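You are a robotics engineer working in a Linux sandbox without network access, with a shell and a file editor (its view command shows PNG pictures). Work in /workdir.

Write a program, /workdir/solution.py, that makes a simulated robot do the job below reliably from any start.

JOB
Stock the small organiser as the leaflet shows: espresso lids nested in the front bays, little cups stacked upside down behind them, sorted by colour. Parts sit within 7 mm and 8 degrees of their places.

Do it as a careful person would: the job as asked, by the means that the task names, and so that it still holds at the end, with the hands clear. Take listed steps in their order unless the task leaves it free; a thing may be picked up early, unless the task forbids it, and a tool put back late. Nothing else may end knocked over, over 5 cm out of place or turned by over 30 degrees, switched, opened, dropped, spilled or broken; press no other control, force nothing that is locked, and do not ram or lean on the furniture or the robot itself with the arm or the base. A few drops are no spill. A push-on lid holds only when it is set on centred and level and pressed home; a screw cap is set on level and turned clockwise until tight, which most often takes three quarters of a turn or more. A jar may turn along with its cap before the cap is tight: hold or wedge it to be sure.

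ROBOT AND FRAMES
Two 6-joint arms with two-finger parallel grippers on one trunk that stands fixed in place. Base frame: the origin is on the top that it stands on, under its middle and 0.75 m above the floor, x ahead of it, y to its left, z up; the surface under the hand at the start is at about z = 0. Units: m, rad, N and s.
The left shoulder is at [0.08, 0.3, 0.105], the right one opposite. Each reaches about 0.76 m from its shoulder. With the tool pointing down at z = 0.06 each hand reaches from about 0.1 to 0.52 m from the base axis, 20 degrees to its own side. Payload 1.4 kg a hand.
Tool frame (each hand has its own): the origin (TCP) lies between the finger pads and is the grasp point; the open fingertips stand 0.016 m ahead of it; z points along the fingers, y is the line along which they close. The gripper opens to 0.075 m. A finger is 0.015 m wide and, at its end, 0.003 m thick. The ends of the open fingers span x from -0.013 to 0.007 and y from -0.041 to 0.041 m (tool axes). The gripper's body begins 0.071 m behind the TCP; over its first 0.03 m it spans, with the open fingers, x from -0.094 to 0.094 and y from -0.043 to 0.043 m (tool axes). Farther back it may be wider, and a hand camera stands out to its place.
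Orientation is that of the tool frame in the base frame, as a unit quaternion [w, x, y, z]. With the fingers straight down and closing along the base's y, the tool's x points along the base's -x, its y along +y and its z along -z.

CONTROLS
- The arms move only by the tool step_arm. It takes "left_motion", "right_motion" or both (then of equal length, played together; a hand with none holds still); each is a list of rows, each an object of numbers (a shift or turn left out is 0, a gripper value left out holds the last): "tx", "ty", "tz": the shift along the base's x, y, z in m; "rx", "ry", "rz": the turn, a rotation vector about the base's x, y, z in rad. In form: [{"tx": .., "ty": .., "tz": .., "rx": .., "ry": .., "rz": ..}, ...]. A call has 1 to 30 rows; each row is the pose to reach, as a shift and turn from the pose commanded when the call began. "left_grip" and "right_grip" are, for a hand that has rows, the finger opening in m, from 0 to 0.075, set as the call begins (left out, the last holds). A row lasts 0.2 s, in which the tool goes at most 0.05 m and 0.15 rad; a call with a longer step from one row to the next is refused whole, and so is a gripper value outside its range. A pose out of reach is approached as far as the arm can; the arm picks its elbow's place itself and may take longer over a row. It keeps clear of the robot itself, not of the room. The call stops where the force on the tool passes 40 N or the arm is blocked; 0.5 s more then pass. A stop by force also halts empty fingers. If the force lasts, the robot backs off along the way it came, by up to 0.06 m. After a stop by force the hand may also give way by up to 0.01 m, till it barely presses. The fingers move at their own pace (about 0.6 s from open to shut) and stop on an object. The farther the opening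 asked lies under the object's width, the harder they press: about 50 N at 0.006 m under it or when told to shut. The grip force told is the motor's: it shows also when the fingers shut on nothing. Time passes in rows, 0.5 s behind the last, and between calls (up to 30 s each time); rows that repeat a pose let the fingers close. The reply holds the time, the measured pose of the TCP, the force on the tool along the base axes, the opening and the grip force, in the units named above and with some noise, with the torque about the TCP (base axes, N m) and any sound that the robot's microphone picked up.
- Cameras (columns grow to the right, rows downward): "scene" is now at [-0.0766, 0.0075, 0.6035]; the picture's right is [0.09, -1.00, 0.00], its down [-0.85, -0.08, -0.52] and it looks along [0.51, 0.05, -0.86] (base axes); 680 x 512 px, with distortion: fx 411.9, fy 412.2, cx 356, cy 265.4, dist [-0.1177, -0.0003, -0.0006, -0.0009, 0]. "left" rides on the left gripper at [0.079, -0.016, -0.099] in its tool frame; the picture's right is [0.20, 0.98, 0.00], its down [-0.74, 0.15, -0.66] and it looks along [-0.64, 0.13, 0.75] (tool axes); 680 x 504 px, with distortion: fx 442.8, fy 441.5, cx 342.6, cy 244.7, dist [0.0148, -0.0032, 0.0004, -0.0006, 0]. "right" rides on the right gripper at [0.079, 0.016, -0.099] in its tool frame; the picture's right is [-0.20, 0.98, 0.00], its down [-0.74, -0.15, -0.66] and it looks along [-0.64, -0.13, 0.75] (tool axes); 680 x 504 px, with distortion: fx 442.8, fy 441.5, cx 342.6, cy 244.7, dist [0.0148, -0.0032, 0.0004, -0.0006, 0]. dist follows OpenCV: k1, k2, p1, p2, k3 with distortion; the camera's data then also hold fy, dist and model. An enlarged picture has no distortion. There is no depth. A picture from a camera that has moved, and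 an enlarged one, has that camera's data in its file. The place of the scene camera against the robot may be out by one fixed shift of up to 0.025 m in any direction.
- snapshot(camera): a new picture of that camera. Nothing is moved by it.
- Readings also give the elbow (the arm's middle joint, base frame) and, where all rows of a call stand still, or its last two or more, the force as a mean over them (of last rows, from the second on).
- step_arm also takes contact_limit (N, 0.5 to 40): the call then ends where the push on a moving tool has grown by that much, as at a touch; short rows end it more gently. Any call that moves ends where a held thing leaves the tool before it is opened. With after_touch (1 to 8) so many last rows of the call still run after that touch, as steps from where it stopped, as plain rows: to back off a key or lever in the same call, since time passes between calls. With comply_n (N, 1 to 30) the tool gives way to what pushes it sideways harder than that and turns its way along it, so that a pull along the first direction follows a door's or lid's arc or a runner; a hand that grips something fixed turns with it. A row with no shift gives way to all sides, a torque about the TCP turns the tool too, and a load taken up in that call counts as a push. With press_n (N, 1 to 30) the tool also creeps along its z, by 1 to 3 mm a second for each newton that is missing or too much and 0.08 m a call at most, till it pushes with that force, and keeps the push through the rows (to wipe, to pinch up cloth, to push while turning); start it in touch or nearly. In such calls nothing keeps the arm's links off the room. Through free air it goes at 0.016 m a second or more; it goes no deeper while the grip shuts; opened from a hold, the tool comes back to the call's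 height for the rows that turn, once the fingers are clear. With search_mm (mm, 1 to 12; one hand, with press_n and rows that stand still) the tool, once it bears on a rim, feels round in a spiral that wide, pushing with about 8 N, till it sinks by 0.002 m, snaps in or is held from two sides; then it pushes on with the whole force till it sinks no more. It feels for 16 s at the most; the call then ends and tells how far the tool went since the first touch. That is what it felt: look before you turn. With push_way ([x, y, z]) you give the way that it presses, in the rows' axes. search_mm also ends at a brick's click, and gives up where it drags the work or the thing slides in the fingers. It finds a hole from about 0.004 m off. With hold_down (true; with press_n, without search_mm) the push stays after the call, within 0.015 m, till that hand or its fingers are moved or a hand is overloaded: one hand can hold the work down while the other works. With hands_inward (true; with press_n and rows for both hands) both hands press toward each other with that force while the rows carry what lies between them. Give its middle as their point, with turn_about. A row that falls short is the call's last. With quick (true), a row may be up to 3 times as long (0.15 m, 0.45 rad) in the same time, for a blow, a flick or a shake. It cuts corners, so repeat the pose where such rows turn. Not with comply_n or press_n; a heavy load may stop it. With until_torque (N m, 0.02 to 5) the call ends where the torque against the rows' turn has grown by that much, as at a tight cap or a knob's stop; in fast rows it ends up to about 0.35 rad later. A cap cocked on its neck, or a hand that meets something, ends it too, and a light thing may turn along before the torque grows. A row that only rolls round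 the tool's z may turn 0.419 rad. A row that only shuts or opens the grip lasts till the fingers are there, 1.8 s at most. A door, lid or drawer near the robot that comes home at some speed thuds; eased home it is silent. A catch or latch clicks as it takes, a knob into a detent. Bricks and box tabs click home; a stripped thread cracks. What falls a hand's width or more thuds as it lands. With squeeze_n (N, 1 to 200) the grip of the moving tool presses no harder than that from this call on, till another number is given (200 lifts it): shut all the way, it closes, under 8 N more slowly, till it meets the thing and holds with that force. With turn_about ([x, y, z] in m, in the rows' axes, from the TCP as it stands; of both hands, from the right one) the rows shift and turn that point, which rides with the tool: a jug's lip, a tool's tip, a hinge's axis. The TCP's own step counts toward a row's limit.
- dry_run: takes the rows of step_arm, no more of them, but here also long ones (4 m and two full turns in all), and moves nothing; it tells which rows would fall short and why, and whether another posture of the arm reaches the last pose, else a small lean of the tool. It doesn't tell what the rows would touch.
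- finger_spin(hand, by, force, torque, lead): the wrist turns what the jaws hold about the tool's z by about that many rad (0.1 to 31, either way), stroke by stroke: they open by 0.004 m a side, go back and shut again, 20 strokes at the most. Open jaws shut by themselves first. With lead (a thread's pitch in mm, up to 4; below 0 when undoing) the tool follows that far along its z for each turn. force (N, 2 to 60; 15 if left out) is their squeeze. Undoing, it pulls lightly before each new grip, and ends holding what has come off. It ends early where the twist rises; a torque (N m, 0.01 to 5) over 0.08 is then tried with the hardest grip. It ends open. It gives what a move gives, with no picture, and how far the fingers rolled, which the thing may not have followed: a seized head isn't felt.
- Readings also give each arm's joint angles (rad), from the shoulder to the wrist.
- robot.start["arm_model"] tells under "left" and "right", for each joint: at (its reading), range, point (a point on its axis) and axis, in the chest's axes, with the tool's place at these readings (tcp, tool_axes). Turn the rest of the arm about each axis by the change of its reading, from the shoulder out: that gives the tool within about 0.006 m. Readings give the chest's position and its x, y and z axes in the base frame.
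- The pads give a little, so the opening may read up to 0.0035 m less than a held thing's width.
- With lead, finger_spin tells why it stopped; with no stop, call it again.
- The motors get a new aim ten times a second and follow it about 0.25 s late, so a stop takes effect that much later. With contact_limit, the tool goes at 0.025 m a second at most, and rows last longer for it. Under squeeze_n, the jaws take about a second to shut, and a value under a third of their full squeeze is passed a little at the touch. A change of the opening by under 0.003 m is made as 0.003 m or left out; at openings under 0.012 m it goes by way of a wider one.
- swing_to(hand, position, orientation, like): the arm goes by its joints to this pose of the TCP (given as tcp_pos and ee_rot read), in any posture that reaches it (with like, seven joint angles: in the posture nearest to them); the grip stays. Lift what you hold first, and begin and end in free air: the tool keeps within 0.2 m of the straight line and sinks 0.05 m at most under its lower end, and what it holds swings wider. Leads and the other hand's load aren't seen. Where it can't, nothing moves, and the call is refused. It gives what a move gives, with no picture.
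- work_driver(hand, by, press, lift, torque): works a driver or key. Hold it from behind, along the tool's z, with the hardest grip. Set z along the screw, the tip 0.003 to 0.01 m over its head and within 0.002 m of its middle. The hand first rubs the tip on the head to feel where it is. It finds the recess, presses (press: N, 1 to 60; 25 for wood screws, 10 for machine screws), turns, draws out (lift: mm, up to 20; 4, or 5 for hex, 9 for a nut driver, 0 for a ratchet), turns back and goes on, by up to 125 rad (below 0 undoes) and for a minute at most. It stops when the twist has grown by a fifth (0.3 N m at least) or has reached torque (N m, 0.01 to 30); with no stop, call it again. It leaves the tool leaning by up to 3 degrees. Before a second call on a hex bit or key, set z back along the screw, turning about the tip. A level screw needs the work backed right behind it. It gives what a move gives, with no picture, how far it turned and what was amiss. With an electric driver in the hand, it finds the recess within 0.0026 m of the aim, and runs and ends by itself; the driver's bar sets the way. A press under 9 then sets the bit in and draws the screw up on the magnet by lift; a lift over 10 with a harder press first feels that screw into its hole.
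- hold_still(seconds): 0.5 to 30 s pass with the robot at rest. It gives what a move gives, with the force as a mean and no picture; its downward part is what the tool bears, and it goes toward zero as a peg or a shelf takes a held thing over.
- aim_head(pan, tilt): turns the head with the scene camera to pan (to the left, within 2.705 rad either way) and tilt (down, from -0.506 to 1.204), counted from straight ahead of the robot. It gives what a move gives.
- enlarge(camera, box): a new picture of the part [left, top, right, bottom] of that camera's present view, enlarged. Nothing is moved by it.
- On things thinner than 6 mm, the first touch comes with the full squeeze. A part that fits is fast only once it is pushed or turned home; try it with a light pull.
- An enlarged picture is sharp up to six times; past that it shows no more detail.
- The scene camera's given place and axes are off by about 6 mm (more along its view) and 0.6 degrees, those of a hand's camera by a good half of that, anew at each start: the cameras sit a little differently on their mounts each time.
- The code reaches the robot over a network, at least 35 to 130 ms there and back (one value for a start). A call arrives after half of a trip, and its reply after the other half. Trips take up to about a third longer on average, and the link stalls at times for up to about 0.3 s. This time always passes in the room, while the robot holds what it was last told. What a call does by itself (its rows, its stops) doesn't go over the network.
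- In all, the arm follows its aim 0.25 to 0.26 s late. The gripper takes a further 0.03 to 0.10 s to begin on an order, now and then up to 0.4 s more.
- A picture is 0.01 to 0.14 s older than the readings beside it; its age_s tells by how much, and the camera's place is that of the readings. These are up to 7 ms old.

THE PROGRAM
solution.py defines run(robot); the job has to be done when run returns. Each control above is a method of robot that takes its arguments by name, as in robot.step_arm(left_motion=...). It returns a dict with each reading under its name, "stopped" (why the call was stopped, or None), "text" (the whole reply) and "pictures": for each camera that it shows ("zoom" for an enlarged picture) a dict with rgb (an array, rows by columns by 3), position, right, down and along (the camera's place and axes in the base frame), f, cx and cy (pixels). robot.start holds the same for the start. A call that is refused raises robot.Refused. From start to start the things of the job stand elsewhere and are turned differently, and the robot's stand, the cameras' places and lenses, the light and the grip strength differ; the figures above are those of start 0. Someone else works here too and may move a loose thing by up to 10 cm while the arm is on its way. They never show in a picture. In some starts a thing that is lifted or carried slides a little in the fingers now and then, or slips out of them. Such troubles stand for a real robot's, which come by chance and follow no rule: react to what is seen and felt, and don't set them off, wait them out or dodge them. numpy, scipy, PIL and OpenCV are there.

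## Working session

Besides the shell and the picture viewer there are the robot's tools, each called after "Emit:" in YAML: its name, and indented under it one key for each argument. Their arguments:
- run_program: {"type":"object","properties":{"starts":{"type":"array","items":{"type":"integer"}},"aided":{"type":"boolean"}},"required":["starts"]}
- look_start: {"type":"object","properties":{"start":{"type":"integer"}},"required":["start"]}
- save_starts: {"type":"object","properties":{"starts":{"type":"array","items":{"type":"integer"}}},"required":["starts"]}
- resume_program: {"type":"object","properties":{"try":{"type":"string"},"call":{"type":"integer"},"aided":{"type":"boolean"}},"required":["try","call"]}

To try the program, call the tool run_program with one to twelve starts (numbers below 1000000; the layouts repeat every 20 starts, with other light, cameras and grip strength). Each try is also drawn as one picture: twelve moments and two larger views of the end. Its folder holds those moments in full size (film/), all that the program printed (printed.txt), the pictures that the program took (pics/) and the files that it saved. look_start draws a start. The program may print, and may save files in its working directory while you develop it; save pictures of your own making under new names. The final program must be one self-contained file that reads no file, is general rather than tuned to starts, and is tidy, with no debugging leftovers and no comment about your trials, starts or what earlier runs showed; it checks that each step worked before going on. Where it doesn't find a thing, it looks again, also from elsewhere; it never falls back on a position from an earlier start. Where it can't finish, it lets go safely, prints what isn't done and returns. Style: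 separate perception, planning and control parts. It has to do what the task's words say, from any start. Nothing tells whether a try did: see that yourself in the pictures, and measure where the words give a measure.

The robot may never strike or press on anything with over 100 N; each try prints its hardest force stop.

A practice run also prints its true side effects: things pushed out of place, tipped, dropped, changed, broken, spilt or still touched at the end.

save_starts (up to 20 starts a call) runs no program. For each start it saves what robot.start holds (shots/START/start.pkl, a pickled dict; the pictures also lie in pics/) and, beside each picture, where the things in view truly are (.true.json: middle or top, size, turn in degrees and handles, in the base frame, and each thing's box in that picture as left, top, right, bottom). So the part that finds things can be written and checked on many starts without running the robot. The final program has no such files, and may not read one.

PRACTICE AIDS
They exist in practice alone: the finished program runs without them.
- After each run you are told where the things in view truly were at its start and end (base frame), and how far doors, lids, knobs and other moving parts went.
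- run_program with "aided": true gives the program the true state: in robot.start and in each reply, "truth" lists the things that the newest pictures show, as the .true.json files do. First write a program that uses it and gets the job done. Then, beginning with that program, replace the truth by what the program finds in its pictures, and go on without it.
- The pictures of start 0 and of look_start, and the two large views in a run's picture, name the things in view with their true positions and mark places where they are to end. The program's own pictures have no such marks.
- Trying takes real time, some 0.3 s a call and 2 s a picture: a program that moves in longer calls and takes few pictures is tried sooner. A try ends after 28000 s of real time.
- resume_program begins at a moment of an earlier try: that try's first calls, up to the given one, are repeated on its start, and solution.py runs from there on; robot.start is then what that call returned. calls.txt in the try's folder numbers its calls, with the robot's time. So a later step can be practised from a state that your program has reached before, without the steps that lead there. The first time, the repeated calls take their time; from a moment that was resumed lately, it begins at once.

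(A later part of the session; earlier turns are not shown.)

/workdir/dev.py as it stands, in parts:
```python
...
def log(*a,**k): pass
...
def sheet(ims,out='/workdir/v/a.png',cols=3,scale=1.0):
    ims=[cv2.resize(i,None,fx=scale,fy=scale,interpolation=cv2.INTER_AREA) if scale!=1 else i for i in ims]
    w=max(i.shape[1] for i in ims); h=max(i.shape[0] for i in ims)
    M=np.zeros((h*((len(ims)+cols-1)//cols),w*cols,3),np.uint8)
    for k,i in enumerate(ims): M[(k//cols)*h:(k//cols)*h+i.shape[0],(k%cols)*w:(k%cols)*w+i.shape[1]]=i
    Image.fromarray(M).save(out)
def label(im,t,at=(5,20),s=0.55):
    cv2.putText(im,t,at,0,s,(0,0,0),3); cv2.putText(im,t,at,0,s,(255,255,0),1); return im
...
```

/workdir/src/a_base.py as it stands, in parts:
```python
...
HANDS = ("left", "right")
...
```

Emit:
run_program:
  starts: [0,21,29,33]
  aided: true

```text
start 0: the program ran to its end; ended at 318 s after 235 calls; force stops 0; side effects: none; picture: runs/011_start0/film.png
truly, at the start (base frame, m): small organiser middle [0.332, 0.025, 0.033], turned -90.0 degrees; little paper cup middle [0.447, -0.138, 0.031], turned -115.0 degrees; little paper cup middle [0.437, 0.283, 0.031], turned -45.0 degrees; little paper cup middle [0.457, 0.183, 0.031], turned -66.0 degrees; little paper cup middle [0.462, -0.26, 0.031], turned 4.0 degrees; espresso lid middle [0.238, -0.161, 0.008], turned -60.0 degrees; espresso lid middle [0.332, -0.23, 0.008], turned 33.0 degrees; espresso lid middle [0.339, 0.283, 0.008], turned 116.0 degrees; espresso lid middle [0.247, 0.19, 0.008], turned -161.0 degrees; espresso lid middle [0.345, 0.189, 0.008], turned -130.0 degrees; espresso lid middle [0.226, 0.287, 0.008], turned -62.0 degrees; espresso lid middle [0.349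, -0.138, 0.008], turned 36.0 degrees; cup lid middle [0.346, 0.387, 0.041], turned 120.0 degrees; cup lid middle [0.346, 0.387, 0.035], turned 30.0 degrees; paper cup middle [0.39, -0.42, 0.065], turned -70.0 degrees; paper cup middle [0.526, 0.388, 0.157], turned 157.0 degrees
truly, at the end (base frame, m): small organiser middle [0.332, 0.025, 0.033], turned -90.0 degrees; little paper cup middle [0.368, 0.078, 0.059], turned -93.0 degrees; little paper cup middle [0.368, 0.078, 0.074], turned -93.0 degrees; little paper cup middle [0.457, 0.183, 0.031], turned -66.0 degrees; little paper cup middle [0.462, -0.26, 0.031], turned 4.0 degrees; espresso lid middle [0.238, -0.161, 0.008], turned -60.0 degrees; espresso lid middle [0.332, -0.23, 0.008], turned 33.0 degrees; espresso lid middle [0.339, 0.283, 0.008], turned 116.0 degrees; espresso lid middle [0.247, 0.19, 0.008], turned -161.0 degrees; espresso lid middle [0.345, 0.189, 0.008], turned -130.0 degrees; espresso lid middle [0.226, 0.287, 0.008], turned -62.0 degrees; espresso lid middle [0.349, -0.138, 0.008], turned 36.0 degrees; teaspoon middle [0.155, -0.5, 0.007], turned -82.0 degrees; sponge middle [0.035, -0.47, 0.016]; mug middle [0.235, -0.595, 0.048], turned -110.0 degrees; cup lid middle [0.265, -0.45, 0.009], turned -60.0 degrees
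Trying again, because the organiser is not where it was.
Trying again, because something is in the left hand's way.
Drawing back again, because the white cup is not in the hand.
Trying again, because none of the white cups can be found or reached.
Trying again, because none of the white cups can be found or reached.
Trying again, because none of the white cups can be found or reached.
Trying again, because none of the white cups can be found or reached.
Trying again, because none of the white cups can be found or reached.
Trying again, because none of the white cups can be found or reached.
Not done: 1 of the white cups not in place.
Not done: 2 of the brown cups not in place.
Not done: 4 of the black lids not in place.
Not done: 3 of the white lids not in place.

start 21: the program ran to its end; ended at 365 s after 282 calls; force stops 0; side effects: small cup white broken; picture: runs/011_start21/film.png
truly, at the start (base frame, m): small organiser middle [0.282, 0.025, 0.033], turned -90.0 degrees; little paper cup middle [0.397, -0.138, 0.031], turned -115.0 degrees; little paper cup middle [0.387, 0.283, 0.031], turned -45.0 degrees; little paper cup middle [0.392, 0.187, 0.031], turned -65.0 degrees; little paper cup middle [0.391, -0.23, 0.031], turned 4.0 degrees; espresso lid middle [0.177, -0.14, 0.008], turned -70.0 degrees; espresso lid middle [0.282, -0.23, 0.008], turned 33.0 degrees; espresso lid middle [0.289, 0.283, 0.008], turned 116.0 degrees; espresso lid middle [0.187, 0.189, 0.008], turned -164.0 degrees; espresso lid middle [0.295, 0.189, 0.008], turned -130.0 degrees; espresso lid middle [0.176, 0.293, 0.008], turned -56.0 degrees; espresso lid middle [0.299, -0.138, 0.008], turned 36.0 degrees; paper cup middle [0.34, -0.42,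 0.065], turned -70.0 degrees; paper cup middle [0.476, 0.387, 0.157], turned 157.0 degrees; paper cup middle [0.476, 0.387, 0.173], turned 112.0 degrees; cup lid middle [0.296, 0.387, 0.041], turned 120.0 degrees
truly, at the end (base frame, m): small organiser middle [0.282, 0.025, 0.033], turned -90.0 degrees; little paper cup middle [0.315, 0.083, 0.059], turned -102.0 degrees; little paper cup middle [0.329, 0.078, 0.101], turned -101.0 degrees; little paper cup middle [0.392, 0.187, 0.031], turned -65.0 degrees; little paper cup middle [0.391, -0.23, 0.031], turned 4.0 degrees; espresso lid middle [0.177, -0.14, 0.008], turned -70.0 degrees; espresso lid middle [0.282, -0.23, 0.008], turned 33.0 degrees; espresso lid middle [0.289, 0.283, 0.008], turned 116.0 degrees; espresso lid middle [0.187, 0.189, 0.008], turned -164.0 degrees; espresso lid middle [0.295, 0.189, 0.008], turned -130.0 degrees; espresso lid middle [0.176, 0.293, 0.008], turned -56.0 degrees; espresso lid middle [0.299, -0.138, 0.008], turned 36.0 degrees; teaspoon middle [0.105, -0.5, 0.007], turned -82.0 degrees; cup lid middle [0.215, -0.45, 0.009], turned -60.0 degrees; mug middle [0.185, -0.595, 0.048], turned -110.0 degrees; sponge middle [-0.015, -0.47, 0.016]
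Trying again, because something is in the left hand's way.
Trying again, because something is in the left hand's way.
Drawing back again, because the white cup is not in the hand.
Trying again, because none of the white cups can be found or reached.
Trying again, because none of the white cups can be found or reached.
Trying again, because none of the white cups can be found or reached.
Trying again, because none of the white cups can be found or reached.
Trying again, because none of the white cups can be found or reached.
Trying again, because none of the white cups can be found or reached.
Not done: 1 of the white cups not in place.
Not done: 2 of the brown cups not in place.
Not done: 4 of the black lids not in place.
Not done: 3 of the white lids not in place.

start 29: the program ran to its end; ended at 293 s after 199 calls; force stops 0; side effects: small cup white broken; picture: runs/011_start29/film.png
truly, at the start (base frame, m): small organiser middle [0.332, -0.075, 0.033], turned -90.0 degrees; little paper cup middle [0.45, -0.239, 0.031], turned -112.0 degrees; little paper cup middle [0.437, 0.183, 0.031], turned -45.0 degrees; little paper cup middle [0.455, 0.085, 0.031], turned -70.0 degrees; little paper cup middle [0.483, -0.346, 0.031], turned 3.0 degrees; espresso lid middle [0.227, -0.276, 0.008], turned -51.0 degrees; espresso lid middle [0.349, -0.323, 0.008], turned 9.0 degrees; espresso lid middle [0.339, 0.183, 0.008], turned 116.0 degrees; espresso lid middle [0.232, 0.085, 0.008], turned -155.0 degrees; espresso lid middle [0.345, 0.089, 0.008], turned -130.0 degrees; espresso lid middle [0.232, 0.185, 0.008], turned -44.0 degrees; espresso lid middle [0.349, -0.238, 0.008], turned 36.0 degrees; cup lid middle [0.346, 0.287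, 0.041], turned 120.0 degrees; cup lid middle [0.346, 0.287, 0.035], turned 30.0 degrees; cup lid middle [0.346, 0.287, 0.029], turned -60.0 degrees; paper cup middle [0.526, 0.287, 0.157], turned 157.0 degrees
truly, at the end (base frame, m): small organiser middle [0.332, -0.075, 0.033], turned -90.0 degrees; little paper cup middle [0.364, -0.018, 0.059], turned -83.0 degrees; little paper cup middle [0.378, -0.016, 0.1], turned -95.0 degrees; little paper cup middle [0.455, 0.085, 0.031], turned -70.0 degrees; little paper cup middle [0.483, -0.346, 0.031], turned 3.0 degrees; espresso lid middle [0.227, -0.276, 0.008], turned -51.0 degrees; espresso lid middle [0.349, -0.323, 0.008], turned 9.0 degrees; espresso lid middle [0.339, 0.183, 0.008], turned 116.0 degrees; espresso lid middle [0.232, 0.085, 0.008], turned -155.0 degrees; espresso lid middle [0.345, 0.089, 0.008], turned -130.0 degrees; espresso lid middle [0.232, 0.185, 0.008], turned -44.0 degrees; espresso lid middle [0.349, -0.238, 0.008], turned 36.0 degrees; sponge middle [0.035, -0.57, 0.016]; cup lid middle [0.265, -0.425, 0.009], turned 10.0 degrees; cup lid middle [0.265, -0.55, 0.009], turned -60.0 degrees; teaspoon middle [0.155, -0.6, 0.007], turned -82.0 degrees
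Trying again, because the left arm stopped: stopped in row 2 (left hand): the held thing left the tool; the commanded pose is now the measured one.
Drawing back again, because the white cup is not in the hand.
Trying again, because the white cup at (0.423, 0.190) is turned otherwise than it seemed.
Trying again, because the fingers missed the white cup at (0.423, 0.190).
Trying again, because something is in the left hand's way.
Drawing back again, because the white cup is not in the hand.
Trying again, because none of the white cups can be found or reached.
Trying again, because none of the white cups can be found or reached.
Trying again, because none of the white cups can be found or reached.
Not done: 1 of the white cups not in place.
Not done: 2 of the brown cups not in place.
Not done: 4 of the black lids not in place.
Not done: 3 of the white lids not in place.

start 33: the program ran to its end; ended at 234 s after 168 calls; force stops 0; side effects: none; picture: runs/011_start33/film.png
truly, at the start (base frame, m): small organiser middle [0.332, 0.025, 0.033], turned -90.0 degrees; little paper cup middle [0.447, -0.138, 0.031], turned -115.0 degrees; little paper cup middle [0.548, 0.281, 0.031], turned -40.0 degrees; little paper cup middle [0.442, 0.187, 0.031], turned -65.0 degrees; little paper cup middle [0.432, -0.269, 0.031], turned -4.0 degrees; espresso lid middle [0.225, -0.161, 0.008], turned -37.0 degrees; espresso lid middle [0.332, -0.23, 0.008], turned 33.0 degrees; espresso lid middle [0.339, 0.283, 0.008], turned 116.0 degrees; espresso lid middle [0.247, 0.19, 0.008], turned -161.0 degrees; espresso lid middle [0.345, 0.189, 0.008], turned -130.0 degrees; espresso lid middle [0.225, 0.291, 0.008], turned -60.0 degrees; espresso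 lid middle [0.349, -0.138, 0.008], turned 36.0 degrees; cup lid middle [0.346, 0.387, 0.041], turned 120.0 degrees; cup lid middle [0.346, 0.387, 0.035], turned 30.0 degrees; paper cup middle [0.39, -0.42, 0.065], turned -70.0 degrees; paper cup middle [0.526, 0.388, 0.157], turned 157.0 degrees
truly, at the end (base frame, m): small organiser middle [0.332, 0.025, 0.033], turned -90.0 degrees; little paper cup middle [0.37, 0.075, 0.059], turned -89.0 degrees; little paper cup middle [0.606, 0.27, 0.031], turned -40.0 degrees; little paper cup middle [0.442, 0.187, 0.031], turned -65.0 degrees; little paper cup middle [0.432, -0.269, 0.031], turned -4.0 degrees; espresso lid middle [0.225, -0.161, 0.008], turned -37.0 degrees; espresso lid middle [0.332, -0.23, 0.008], turned 33.0 degrees; espresso lid middle [0.339, 0.283, 0.008], turned 116.0 degrees; espresso lid middle [0.247, 0.19, 0.008], turned -161.0 degrees; espresso lid middle [0.345, 0.189, 0.008], turned -130.0 degrees; espresso lid middle [0.225, 0.291, 0.008], turned -60.0 degrees; espresso lid middle [0.349, -0.138, 0.008], turned 36.0 degrees; sponge middle [0.035, -0.47, 0.016]; teaspoon middle [0.155, -0.5, 0.007], turned -82.0 degrees; mug middle [0.235, -0.595, 0.048], turned -110.0 degrees; cup lid middle [0.265, -0.45, 0.009], turned -60.0 degrees
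Trying again, because the white cup at (0.568, 0.289) is not there.
Trying again, because none of the white cups can be found or reached.
Trying again, because none of the white cups can be found or reached.
Trying again, because none of the white cups can be found or reached.
Trying again, because none of the white cups can be found or reached.
Trying again, because none of the white cups can be found or reached.
Trying again, because none of the white cups can be found or reached.
Not done: 1 of the white cups not in place.
Not done: 2 of the brown cups not in place.
Not done: 4 of the black lids not in place.
Not done: 3 of the white lids not in place.
```

```bash
cd /workdir; for s in 0 21; do echo == $s; sed -n '12,200p' runs/011_start$s/dev.txt | grep -v 'mark mark' | cut -c1-150 | head -75; done
```

```text
== 0
25 t50 MOVE white cup at (0.446, -0.126) right lean 17 yaw 11 -> 35 BAY cost 1.9
28 t60 locate s0.86 v1.00 [ 0.1 -5.5 -5.3 -0.7 -0.5  0. ]
30 t61 locate s0.86 v0.90 [-1.2 -1.  -1.  -0.3  0.  -0. ]
31 t62 down [ -2.2  -0.1 -10.6   0.    0.2  -0.2] gap 75.0/0.0 Fz 0.3
32 t64 down [-0.8  0.7 -1.3  0.   0.   0.1] gap 75.0/0.1 Fz 0.3
33 t65 grip [-1.2  0.3 -0.2 -0.1  0.2  0. ] gap 44.9/3.9 Fz 0.3
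35 t66 held s0.77 v0.77 [-1.5  0.1  2.6  1.7 -1.   0.6] gap 44.9/4.0 Fz -1.2 mark 2
37 t70 held s0.71 v0.78 [-0.8  0.1  0.4  0.8  0.6 -0. ] gap 44.9/4.2 Fz 1.7 mark 3
37 t70 locate s0.84 v0.32 [1.8 1.2 5.5 0.3 0.1 0. ]
38 t71 STOP gap 44.9/3.8 Fz -1.5 {'stop': None}
39 t72 STOP gap 44.9/3.7 Fz -1.6 {'stop': None}
40 t73 STOP gap 44.9/3.7 Fz 0.8 {'stop': None}
41 t74 STOP gap 44.9/4.0 Fz -0.5 {'stop': None}
42 t75 STOP gap 44.9/3.8 Fz -0.1 {'stop': None}
43 t75 held s0.70 v0.78 [-0.1  0.2 -0.1  0.8  1.  -0.3] gap 44.9/3.8 Fz -0.1 mark 3
43 t75 locate s0.87 v0.25 [ 0.7 -0.4  1.3  0.   0.2  0.2]
44 t76 down [ -1.9   1.7 -14.8   0.4  -0.6   0.1] gap 44.9/4.0 Fz 2.1
45 t77 down [ 0.1  0.9 -7.3  0.3  0.1 -0. ] gap 44.9/4.3 Fz -1.4
46 t78 down [-0.1  0.2 -2.1  0.1  0.  -0.2] gap 44.9/3.4 Fz 0.3
47 t79 down+ [-0.3 -0.1  0.7  0.1  0.  -0.2] gap 44.9/3.6 Fz 0.7
48 t80 open [-0.6 -0.2  1.2 -0.   0.2 -0.1] gap 74.8/0.1 Fz 0.7
49 t82 STOP gap 74.8/0.0 Fz 0.3 {'stop': None}
51 t83 locate s0.74 v0.44 [-1.2  1.8  1.8  0.1  0.1  0.1]
51 t83 SEAT s0.92 v1.00 [ 1.8 -2.1 -0.3  0.2 -0.1  1. ] mark 1
55 t90 survey org [328.7  36. ] 0.3 loose 10 all True 
      TRUE cup [ 1.7 -2.5] z 28 yaw 2 tilt 0
55 t90 MOVE white cup at (0.432, 0.294) left lean 31 yaw 58 -> 20 BAY cost 42.5
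58 t101 locate s0.81 v1.00 [ 0.9  6.5  0.   0.7 -0.4  0.1]
60 t103 locate s0.80 v0.76 [-1.   0.5 -0.6  0.8 -0.4  0. ]
61 t104 down [-0.2 -2.  -9.1 -0.3 -0.1 -0.1] gap 75.0/0.0 Fz 0.9
62 t106 down [-0.4 -0.5  0.3 -0.3 -0.  -0. ] gap 75.0/0.1 Fz 0.5
63 t107 grip [-0.  -0.6  2.3 -0.3 -0.4  0.1] gap 44.9/3.8 Fz 0.9
65 t108 held s0.67 v0.79 [-0.5 -2.3  2.5 -0.2 -1.4 -1.2] gap 44.9/4.3 Fz -1.2 mark 2
67 t112 held s0.72 v0.80 [ 0.3  1.  -0.7  0.2  1.1  1.1] gap 44.9/4.1 Fz -0.7 mark 3
67 t112 locate s0.87 v0.11 [-0.5 -1.8  1.5 -0.2  0.1  0.1]
67 t112 !! Trying again, because the organiser is not where it was.
68 t112 held s0.71 v0.80 [ 0.  -0.  -0.   0.   0.1  0.5] gap 44.9/4.1 Fz -0.7 mark 3
71 t119 survey org [328.7  36. ] 0.3 loose 9 all True 
      TRUE cup [ 1.7 -2.5] z 28 yaw 2 tilt 0 
      TRUE TIPPED {'name': 'little paper cup', 'centre': [0.13, 0.465, 0.134], 'size': [0.062, 0.062, 0.062], 'yaw': -40.0, 'tilt': 22, 'foot_top_z': 
71 t119 MOVE white cup at (0.432, 0.294) left lean 31 yaw 66 -> -90 [130. -40.] cost 4.8
74 t132 held s0.73 v0.80 [-0.5 -0.2 -0.  -0.3  0.4 -1.4] gap 44.9/3.6 Fz -1.2 mark 1
75 t133 down [  1.3   1.3 -10.9   0.3  -0.2   0.6] gap 44.9/3.7 Fz 0.4
76 t134 down [ 0.8  1.1 -1.4  0.2  0.   0.2] gap 44.9/3.6 Fz 0.7
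77 t135 open [ 0.5  0.9 -1.4  0.2  0.1  0. ] gap 74.8/0.0 Fz 0.1
82 t143 survey org [328.7  36. ] 0.3 loose 10 all True 
      TRUE cup [ 1.7 -2.5] z 28 yaw 2 tilt 0
82 t143 MOVE white cup at (0.132, -0.036) left lean 17 yaw -140 -> -30 BAY cost 0.5
85 t156 locate s0.74 v1.00 [-6.6 -5.8 -0.5 -1.2 -1.2 -0.4]
89 t159 locate s0.73 v0.87 [0.2 0.9 2.2 0.2 0.2 0.1]
90 t160 down [-0.9  0.5 -9.8  0.2  0.  -0.2] gap 74.8/0.1 Fz -0.1
91 t162 down [-0.9  0.3 -2.1  0.5  0.  -0. ] gap 74.8/0.2 Fz 1.3
92 t162 down+ [ 0.2 -0.2  1.8 -0.2 -0.1 -0. ] gap 74.8/0.0 Fz -0.2
93 t164 STOP gap 43.2/5.9 Fz -0.4 {'stop': 'stopped in row 1 (left hand): the held thing left the tool; the commanded pose is now the measured one'}
94 t164 grip [ 0.   0.2  2.  -0.2 -0.1 -0. ] gap 43.2/5.2 Fz 0.0
96 t166 held s0.74 v0.78 [ 0.  -0.2  1.2 -0.3  0.8  0. ] gap 43.2/6.0 Fz -0.7 mark -1
98 t170 held s0.78 v0.77 [-0.6  0.5  0.6  1.   0.1 -0.7] gap 43.2/6.0 Fz -1.6 mark -4
98 t170 locate s0.67 v0.46 [ 3.2  1.1 -1.5  0.1  0.5  0.6]
101 t173 held s0.72 v0.76 [ 0.6  0.3  0.1  0.  -1.4  1.5] gap 43.2/5.5 Fz -0.5 mark 1
101 t173 locate s0.84 v0.33 [ 0.9 -0.4  0.4  0.1  0.4  0.3]
102 t174 down [ -3.7   2.7 -26.3   1.1   1.3  -0.4] gap 44.5/12.2 Fz -0.3
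103 t176 STOP gap 42.4/38.8 Fz 0.2 {'stop': 'stopped in row 2 (left hand): the held thing left the tool; the commanded pose is now the measured one'}
104 t177 down [ -5.5   2.6 -24.    1.4   2.3  -0.2] gap 43.5/43.8 Fz 8.6
104 t177 !! Trying again, because something is in the left hand's way.
106 t179 held? s0.38 v0.84 gap 44.1/0.1 Fz -0.4
106 t179 !! Drawing back again, because the white cup is not in the hand.
127 t200 survey org [328.7  36. ] 0.3 loose 9 all False 
      TRUE cup [-2.3  3.5] z 28 yaw -3 tilt 0 
      TRUE cup [-2.3  3.5] z 43 yaw -3 tilt 0
127 t200 !! Trying again, because none of the white cups can be found or reached.
150 t224 survey org [328.7  36. ] 0.3 loose 9 all False 
      TRUE cup [-2.3  3.5] z 28 yaw -3 tilt 0 
      TRUE cup [-2.3  3.5] z 43 yaw -3 tilt 0
150 t224 !! Trying again, because none of the white cups can be found or reached.
171 t245 survey org [328.7  36. ] 0.3 loose 9 all False 
== 21
25 t50 MOVE white cup at (0.402, -0.149) right lean 17 yaw 10 -> 35 BAY cost 0.9
27 t58 locate s0.77 v1.00 [-0.7  1.  -0.4 -0.  -0.9 -0. ]
31 t61 locate s0.74 v0.87 [ 0.4  2.3  1.1 -0.1 -0.4 -0. ]
32 t63 down [  0.3   1.  -10.    0.1   0.1   0.5] gap 75.0/0.0 Fz -0.2
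33 t64 down [-0.7 -0.4 -0.3  0.   0.1  0.1] gap 75.0/0.0 Fz 0.8
34 t66 STOP gap 44.5/3.7 Fz 0.2 {'stop': 'stopped in row 1 (right hand): the held thing left the tool; the commanded pose is now the measured one'}
35 t66 grip [-0.2  0.5  0.8  0.2 -0.1  0. ] gap 44.5/3.6 Fz 0.1
37 t68 held s0.73 v0.78 [ 0.2 -0.4  0.9  0.7 -1.2 -0.1] gap 44.5/3.6 Fz -0.9 mark 1
39 t71 held s0.64 v0.78 [-0.9 -0.3  0.3  0.   0.5 -0.8] gap 44.5/3.3 Fz -2.5 mark -2
39 t71 locate s0.81 v0.31 [ 0.5 -2.   5.  -0.1  0.2  0.3]
43 t74 held s0.64 v0.78 [-0.  -0.1  0.1 -0.  -0.   0.2] gap 44.5/3.5 Fz 0.7 mark -1
43 t74 locate s0.85 v0.24 [ 0.7 -1.1  2.7 -0.1  0.3 -0.1]
44 t76 down [  0.2   0.6 -17.2   0.5  -0.1  -0.1] gap 44.5/3.4 Fz 1.9
45 t77 down [-0.7  0.1 -9.7 -0.3  0.1 -0.1] gap 44.5/4.4 Fz 0.1
46 t78 down [-0.   0.9 -0.2  0.1  0.  -0.2] gap 44.5/3.5 Fz -0.3
47 t79 open [ 0.1  1.  -2.1  0.1 -0.1 -0.2] gap 74.6/0.0 Fz -0.2
50 t81 locate s0.71 v0.42 [-0.7  0.1  1.8 -0.   0.2  0.1]
50 t81 SEAT s0.93 v1.00 [-0.5 -2.2  0.1  0.2 -0.  -1. ] mark -1
53 t88 survey org [287.1  14.4] -0.2 loose 10 all True 
      TRUE cup [-0.3 -2.5] z 28 yaw 0 tilt 0
53 t88 MOVE white cup at (0.394, 0.272) left lean 31 yaw 84 -> -80 [130. -40.] cost 20.5
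56 t101 locate s0.68 v1.00 [-3.4  8.6 -3.4  0.3 -0.2  0.1]
58 t103 locate s0.83 v0.77 [-0.6  2.2 -1.4  1.5 -0.4 -0.1]
59 t104 down [ -0.6  -1.8 -10.   -0.1   0.3  -0.2] gap 75.0/0.0 Fz -0.1
60 t106 down [ 0.8 -1.  -0.4 -0.1  0.3 -0.1] gap 75.0/0.1 Fz 0.2
61 t107 STOP gap 44.5/3.1 Fz 1.0 {'stop': 'stopped in row 1 (left hand): the held thing left the tool; the commanded pose is now the measured one'}
62 t108 grip [ 1.1 -0.8  0.1 -0.1  0.3 -0.1] gap 44.5/3.3 Fz 0.5
64 t109 held s0.62 v0.81 [ 0.3 -0.9  0.5 -0.5 -1.6  0.1] gap 44.5/3.3 Fz -1.3 mark -2
67 t116 held s0.70 v0.81 [ 0.7 -1.5 -0.1 -1.7 -1.2  0.5] gap 44.5/3.5 Fz 2.2 mark 2
68 t118 down [ 1.2 -1.2 -6.7 -0.2 -0.3  0. ] gap 44.5/3.3 Fz -0.1
69 t119 down [-1.2  1.3 -0.3  0.1  0.1  0.1] gap 44.5/3.7 Fz 1.6
70 t120 open [-0.7  1.8 -0.   0.1  0.1  0.2] gap 74.6/0.0 Fz 0.6
74 t128 survey org [287.1  14.4] -0.2 loose 10 all True 
      TRUE cup [-0.3 -2.5] z 28 yaw 0 tilt 0
74 t128 MOVE white cup at (0.130, -0.040) left lean 17 yaw -135 -> -15 BAY cost 0.7
77 t137 locate s0.75 v1.00 [-1.9 -2.1 -3.5  0.5 -0.3  0. ]
80 t140 locate s0.77 v0.88 [ 0.5  0.1  1.4 -0.4 -0.3 -0.1]
81 t141 down [ 1.1  1.  -8.8 -0.4  0.1 -0.6] gap 74.6/0.0 Fz 0.6
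82 t142 down [-0.6  0.5  2.  -0.1  0.2  0.2] gap 74.6/0.0 Fz 0.8
83 t144 STOP gap 44.2/0.0 Fz -0.2 {'stop': 'stopped in row 1 (left hand): the held thing left the tool; the commanded pose is now the measured one'}
84 t144 grip [-0.3 -0.2  2.9 -0.2  0.2  0.3] gap 44.4/1.2 Fz 0.4
86 t146 held s0.89 v0.77 [ 0.5 -0.4  0.5 -0.1 -0.8  0.2] gap 44.4/1.2 Fz -1.6 mark -1
88 t151 held s0.83 v0.77 [ 0.2 -0.3 -0.6 -0.5 -1.  -0.5] gap 44.4/1.4 Fz -0.4 mark 2
88 t151 locate s0.83 v0.32 [ 1.5 -0.7  0.7 -0.1 -0.2  0. ]
91 t153 held s0.75 v0.78 [ 0.8  0.4 -0.4  0.3 -0.1  1.6] gap 44.4/1.9 Fz -1.8 mark 2
91 t153 locate s0.90 v0.27 [ 0.2 -1.1  0.4 -0.2  0.  -0.2]
92 t155 down [ -1.4   0.5 -22.4   0.1   0.5  -0.3] gap 44.8/3.6 Fz 2.3
93 t156 down [ -1.6   1.4 -15.9   0.8   0.6   0. ] gap 45.6/9.2 Fz 4.4
93 t156 !! Trying again, because something is in the left hand's way.
94 t158 STOP gap 44.4/1.1 Fz -1.1 {'stop': 'stopped in row 5 (left hand): the held thing left the tool; the commanded pose is now the measured one'}
96 t159 held s0.78 v0.77 [-1.   0.2  2.9  0.7  1.4 -1.9] gap 44.4/1.1 Fz -1.6 mark -1
99 t165 survey org [287.1  14.4] -0.2 loose 9 all True 
      TRUE cup [-3.3  2.5] z 28 yaw -2 tilt 0 
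      TRUE TIPPED {'name': 'little paper cup', 'centre': [0.117, 0.485, 0.138], 'size': [0.062, 0.062, 0.062], 'yaw': -5.0, 'tilt': 7, 'foot_top_z': [
99 t165 MOVE white cup at (0.130, -0.040) left lean 17 yaw -136 -> -85 [130. -40.] cost 3.7
102 t176 held s0.86 v0.76 [ 0.3 -0.6  0.5 -0.7 -0.5  0.5] gap 44.4/1.5 Fz 2.0 mark 1
103 t177 down [ 1.5 -1.1 -6.4 -0.2 -0.1  0.1] gap 44.4/1.9 Fz -0.7
104 t178 down [-0.5  1.5 -1.6  0.1 -0.2  0.1] gap 44.4/1.4 Fz 0.4
105 t179 open [ 0.1  1.5 -0.4  0.2 -0.1  0.1] gap 75.0/0.1 Fz 0.2
110 t187 survey org [287.1  14.4] -0.2 loose 10 all True 
      TRUE cup [-3.3  2.5] z 28 yaw -2 tilt 0
110 t187 MOVE white cup at (0.130, -0.037) left lean 17 yaw -125 -> -55 BAY cost 0.6
113 t199 locate s0.66 v1.00 [ -4.8 -10.8  -7.7  -0.3   0.5   0. ]
117 t202 locate s0.59 v0.87 [-4.1 -8.2 -3.6 -1.   0.7 -0.1]
118 t204 down [ 0.1 -0.1 -6.2 -0.2 -0.   0.2] gap 75.0/0.0 Fz -0.1
119 t205 down [ 0.4 -0.9 -1.3 -0.3  0.4  0.1] gap 75.0/0.1 Fz -0.2
120 t206 grip [-0.5 -0.6 -0.7 -0.3  0.3 -0.1] gap 44.4/1.9 Fz -0.1
121 t207 STOP gap 44.3/2.4 Fz -2.1 {'stop': 'stopped in row 1 (left hand): the held thing left the tool; the commanded pose is now the measured one'}
123 t208 held s0.63 v0.78 [3.3 4.8 6.3 0.  0.8 0.9] gap 44.3/2.0 Fz -0.7 mark -5
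125 t212 held s0.68 v0.76 [-1.5  0.1 -0.1  0.1  0.3 -4.5] gap 44.3/2.7 Fz 0.5 mark -12
125 t212 locate s0.71 v0.44 [ 0.   0.6  1.5 -0.1  0.4  0.1]
127 t213 held s0.64 v0.77 [-0.2  0.5  0.4  0.   0.1  2. ] gap 44.3/1.9 Fz 0.9 mark -5
127 t213 locate s0.61 v0.37 [-1.5 -0.7  1.8  0.   0.3 -0.4]
128 t215 down [ -4.5   2.4 -24.1   0.3   0.7  -1. ] gap 45.3/7.5 Fz 1.9
129 t216 down [ -3.8   3.8 -14.3   1.3   1.5   0.2] gap 45.1/6.5 Fz 6.5
```

```bash
cd /workdir; grep -n -A14 '^129 ' runs/011_start21/dev.txt | cut -c1-220; echo == 29; sed -n '12,200p' runs/011_start29/dev.txt | cut -c1-190 | head -90
```

```text
94:129 t216 down [ -3.8   3.8 -14.3   1.3   1.5   0.2] gap 45.1/6.5 Fz 6.5
95:129 t216 !! Trying again, because something is in the left hand's way.
96-130 t218 STOP gap 44.2/1.1 Fz -1.1 {'stop': 'stopped in row 4 (left hand): the held thing left the tool; the commanded pose is now the measured one'}
97-132 t219 held? s0.41 v0.78 gap 44.2/1.1 Fz 0.7
98-132 t219 !! Drawing back again, because the white cup is not in the hand.
99-156 t240 survey org [287.1  14.4] -0.2 loose 9 all False 
100-      TRUE cup [-5.3  8.5] z 28 yaw -12 tilt 0 
101-      TRUE cup [8.7 3.5] z 56 yaw -11 tilt 28
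102-156 t240 !! Trying again, because none of the white cups can be found or reached.
103-181 t265 survey org [287.1  14.4] -0.2 loose 9 all False 
104-      TRUE cup [-5.3  8.5] z 28 yaw -12 tilt 0 
105-      TRUE cup [8.7 3.5] z 56 yaw -11 tilt 28
106-181 t265 !! Trying again, because none of the white cups can be found or reached.
107-205 t290 survey org [287.1  14.4] -0.2 loose 9 all False 
108-      TRUE cup [-5.3  8.5] z 28 yaw -12 tilt 0 
109-      TRUE cup [8.7 3.5] z 56 yaw -11 tilt 28
== 29
26 t52 MOVE white cup at (0.441, -0.235) right lean 17 yaw 13 -> 35 BAY cost 0.6
29 t62 locate s0.73 v1.00 [ 3.1 -0.  -1.5 -0.4  0.1  0. ]
29 t62 mark mark 1
32 t64 locate s0.81 v0.90 [ 0.3  1.9  4.2  0.1 -0.6 -0. ]
32 t64 mark mark -1
33 t66 down [-0.5 -0.4 -5.6  0.1 -0.1 -0.2] gap 75.0/0.0 Fz 0.6
34 t66 down [-0.  -0.7 -0.3  0.  -0.1 -0.4] gap 75.0/0.1 Fz -0.2
35 t68 grip [-0.5 -0.5  0.6  0.  -0.  -0.4] gap 44.6/4.1 Fz -0.7
37 t69 held s0.75 v0.76 [ 1.1 -0.7  1.6 -1.7 -1.8 -0.7] gap 44.6/4.2 Fz -0.2 mark -4
39 t72 held s0.67 v0.76 [-0.3  0.2  0.2  0.1 -0.1  1.4] gap 44.6/4.3 Fz 0.6 mark 0
39 t72 locate s0.77 v0.33 [ 0.4 -0.8  2.8 -0.   0.2  0.1]
43 t76 held s0.66 v0.77 [ 0.1  0.  -0.1  0.   0.1  0.2] gap 44.6/3.5 Fz -1.1 mark 0
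43 t76 locate s0.86 v0.25 [ 0.3 -1.1  1.8 -0.   0.3 -0.1]
44 t77 down [  0.5   1.  -20.1   0.1  -0.4   0.1] gap 44.6/3.8 Fz 1.8
45 t78 down [-0.7  0.3 -8.5 -0.1  0.2 -0. ] gap 44.6/4.1 Fz 1.0
46 t79 down [-0.5 -0.1 -1.3 -0.3  0.1 -0.1] gap 44.6/4.0 Fz 0.0
47 t80 open [-0.3 -0.5 -1.4 -0.2  0.3 -0.2] gap 74.7/0.1 Fz 0.3
50 t83 locate s0.73 v0.42 [-0.1 -0.5  1.4 -0.   0.1  0.2]
50 t83 SEAT s0.80 v1.00 [-5.  -3.  -0.4 -1.2  2.3  0. ] mark None
53 t90 survey org [321.5 -71.1] 0.1 loose 10 all True 
      TRUE cup [-2.3 -1.5] z 28 yaw -1 tilt 0
53 t90 MOVE white cup at (0.427, 0.188) left lean 31 yaw 56 -> 10 BAY cost 46.8
56 t99 locate s0.80 v1.00 [-3.8  4.2 -0.3  0.4  0.4  0. ]
56 t99 mark mark 0
59 t101 locate s0.75 v0.75 [-1.8 -2.3 -0.3  1.7 -0.7 -0.1]
59 t101 mark mark -2
60 t103 down [ 0.4  0.6 -9.4  0.5  0.   0.2] gap 75.0/0.1 Fz 0.7
61 t104 down [-0.8 -1.  -6.3  0.3  0.3 -0.1] gap 75.0/0.1 Fz 2.9
62 t105 down+ [ 0.3  1.8 -0.1 -0.   0.1  0. ] gap 75.0/0.0 Fz 2.5
63 t106 STOP gap 42.6/6.4 Fz 2.5 {'stop': 'stopped in row 1 (left hand): the held thing left the tool; the commanded pose is now the measured one'}
64 t108 grip [ 1.3  2.   2.3 -0.4 -0.2  0.2] gap 46.0/1.9 Fz 1.0
65 t108 STOP gap 44.5/0.0 Fz -0.9 {'stop': 'stopped in row 2 (left hand): the held thing left the tool; the commanded pose is now the measured one'}
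65 t108 !! Trying again, because the left arm stopped: stopped in row 2 (left hand): the held thing left the tool; the commanded pose is now the measured one.
67 t110 held? s0.29 v0.83 gap 44.5/0.0 Fz -0.9
67 t110 !! Drawing back again, because the white cup is not in the hand.
88 t134 survey org [321.5 -71.1] 0.1 loose 10 all True 
      TRUE cup [-2.3 -1.5] z 28 yaw -1 tilt 0
88 t134 MOVE white cup at (0.423, 0.190) left lean 31 yaw 57 -> -20 BAY cost 45.4
91 t146 locate s0.69 v1.00 [ 7.4  9.1 -8.1 -0.4  0.4 -0. ]
91 t146 mark mark -32
91 t146 !! Trying again, because the white cup at (0.423, 0.190) is turned otherwise than it seemed.
95 t155 survey org [321.5 -71.1] 0.1 loose 10 all True 
      TRUE cup [-2.3 -1.5] z 28 yaw -1 tilt 0
95 t155 MOVE white cup at (0.423, 0.190) left lean 31 yaw 60 -> -85 [130.   0.] cost 50.7
98 t170 locate s0.66 v1.00 [ 5.3  7.8 -5.9  0.1 -0.1 -0. ]
98 t170 mark mark 0
102 t173 locate s0.65 v0.78 [ 3.2  3.8 -2.8  0.4  0.3 -0. ]
102 t173 mark mark 0
103 t175 down [ -1.1  -0.6 -12.8   0.1   0.5   0.1] gap 74.9/0.0 Fz 2.8
104 t176 down [-0.3 -1.2 -6.7 -0.4  0.3  0. ] gap 74.9/0.0 Fz 8.8
105 t177 down+ [-0.4 -1.1 -6.3 -1.   0.6  0.2] gap 74.9/0.1 Fz 11.3
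106 t178 grip [ 2.7 -6.  -0.9 -1.2 -0.5  0.1] gap 44.8/0.1 Fz 7.3
107 t179 !! Trying again, because the fingers missed the white cup at (0.423, 0.190).
112 t188 survey org [321.5 -71.1] 0.1 loose 10 all True 
      TRUE cup [-2.3 -1.5] z 28 yaw -1 tilt 0
112 t188 MOVE white cup at (0.418, 0.187) left lean 31 yaw 43 -> 10 BAY cost 46.5
115 t201 locate s0.68 v1.00 [ 2.1  6.1 -6.1 -0.2  0.5  0. ]
115 t201 mark mark 0
119 t204 locate s0.67 v0.78 [ 1.1  0.1 -2.2  0.4  0.  -0. ]
119 t204 mark mark 6
120 t205 down [ -1.1  -2.8 -11.2   0.3   0.2   0. ] gap 74.9/0.1 Fz 0.1
121 t207 down [-0.2  1.6  0.9 -0.1 -0.2 -0.2] gap 74.9/0.0 Fz 0.7
122 t208 STOP gap 42.9/2.2 Fz -1.0 {'stop': 'stopped in row 1 (left hand): the held thing left the tool; the commanded pose is now the measured one'}
123 t209 grip [-0.2  0.9  1.5 -0.2 -0.2 -0.3] gap 42.9/1.8 Fz 0.3
125 t210 held s0.48 v0.84 [-5.5 -3.7  0.4 -3.8  3.7  5.7] gap 42.9/1.8 Fz -0.5 mark 1
127 t214 held s0.53 v0.83 [ 0.9 -0.1 -0.2 -1.4  0.1  6. ] gap 42.9/1.7 Fz 0.7 mark 6
127 t214 locate s0.72 v0.16 [10.8 -1.4  8.6 -0.2 -0.9 -0.7]
129 t216 held s0.52 v0.83 [-0.3  0.   0.   0.1  0.2 -1.6] gap 42.9/2.0 Fz 0.0 mark -3
129 t216 locate s0.71 v0.15 [18.2 -0.7  3.5 -0.2 -0.8 -1. ]
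130 t218 down [ -2.3   2.2 -23.5   0.2   0.8   0.3] gap 43.3/4.0 Fz 1.2
131 t219 down [ -3.2   2.5 -21.5   1.2   1.9  -0. ] gap 44.3/9.1 Fz 6.2
131 t219 !! Trying again, because something is in the left hand's way.
133 t220 held? s0.24 v0.80 gap 42.9/1.8 Fz -1.5
133 t220 !! Drawing back again, because the white cup is not in the hand.
155 t243 survey org [321.5 -71.1] 0.1 loose 9 all False 
      TRUE cup [-6.3  7.5] z 28 yaw 7 tilt 0 
      TRUE cup [7.7 9.5] z 56 yaw -5 tilt 26
155 t243 !! Trying again, because none of the white cups can be found or reached.
177 t266 survey org [321.5 -71.1] 0.1 loose 9 all False 
      TRUE cup [-6.3  7.5] z 28 yaw 7 tilt 0 
      TRUE cup [7.7 9.5] z 56 yaw -5 tilt 26
177 t266 !! Trying again, because none of the white cups can be found or reached.
199 t289 survey org [321.5 -71.1] 0.1 loose 9 all False 
      TRUE cup [-6.3  7.5] z 28 yaw 7 tilt 0 
      TRUE cup [7.7 9.5] z 56 yaw -5 tilt 26
199 t289 !! Trying again, because none of the white cups can be found or reached.
199 t289 !! Not done: 1 of the white cups not in place.
199 t289 !! Not done: 2 of the brown cups not in place.
199 t289 !! Not done: 4 of the black lids not in place.
199 t289 !! Not done: 3 of the white lids not in place.
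```

View /workdir/runs/011_start21/film.png

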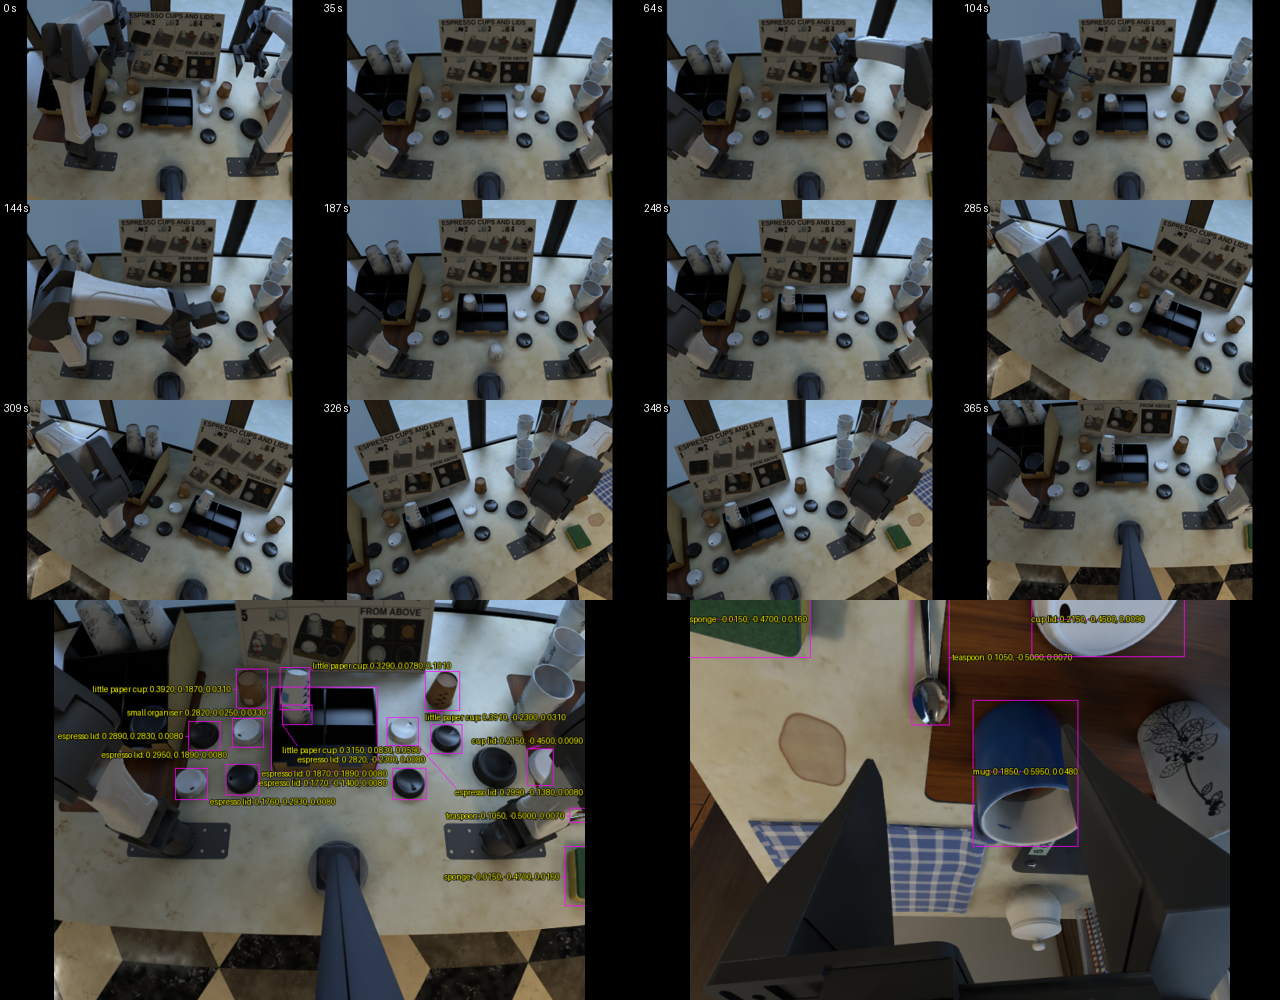

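```bash
cd /workdir; cat > pv.py <<'E'
from dev import *
# pv.py run cols scale gamma call call ...   (pictures by call index; a-b ranges take all hand pictures)
d=glob.glob('runs/'+sys.argv[1])[0]; rec=pickle.load(open(d+'/log.pkl','rb')); ims=[]
for a in sys.argv[5:]:
    ks=range(int(a.split('-')[0]),int(a.split('-')[1])+1) if '-' in a else [int(a)]
    for k in ks:
        if k<len(rec):
            for n,p in (rec[k][2].get('pictures') or {}).items():
                if '-' in a and n not in HANDS: continue
                ims.append(label(np.ascontiguousarray((255*(np.asarray(p['rgb'])/255)**float(sys.argv[4])).astype(np.uint8)),'%d %s'%(k,n),(5,30),1.0))
sheet(ims,cols=int(sys.argv[2]),scale=float(sys.argv[3]))
E
python pv.py 011_start21 4 0.6 0.6 56-133
```

```text
(no output)
```

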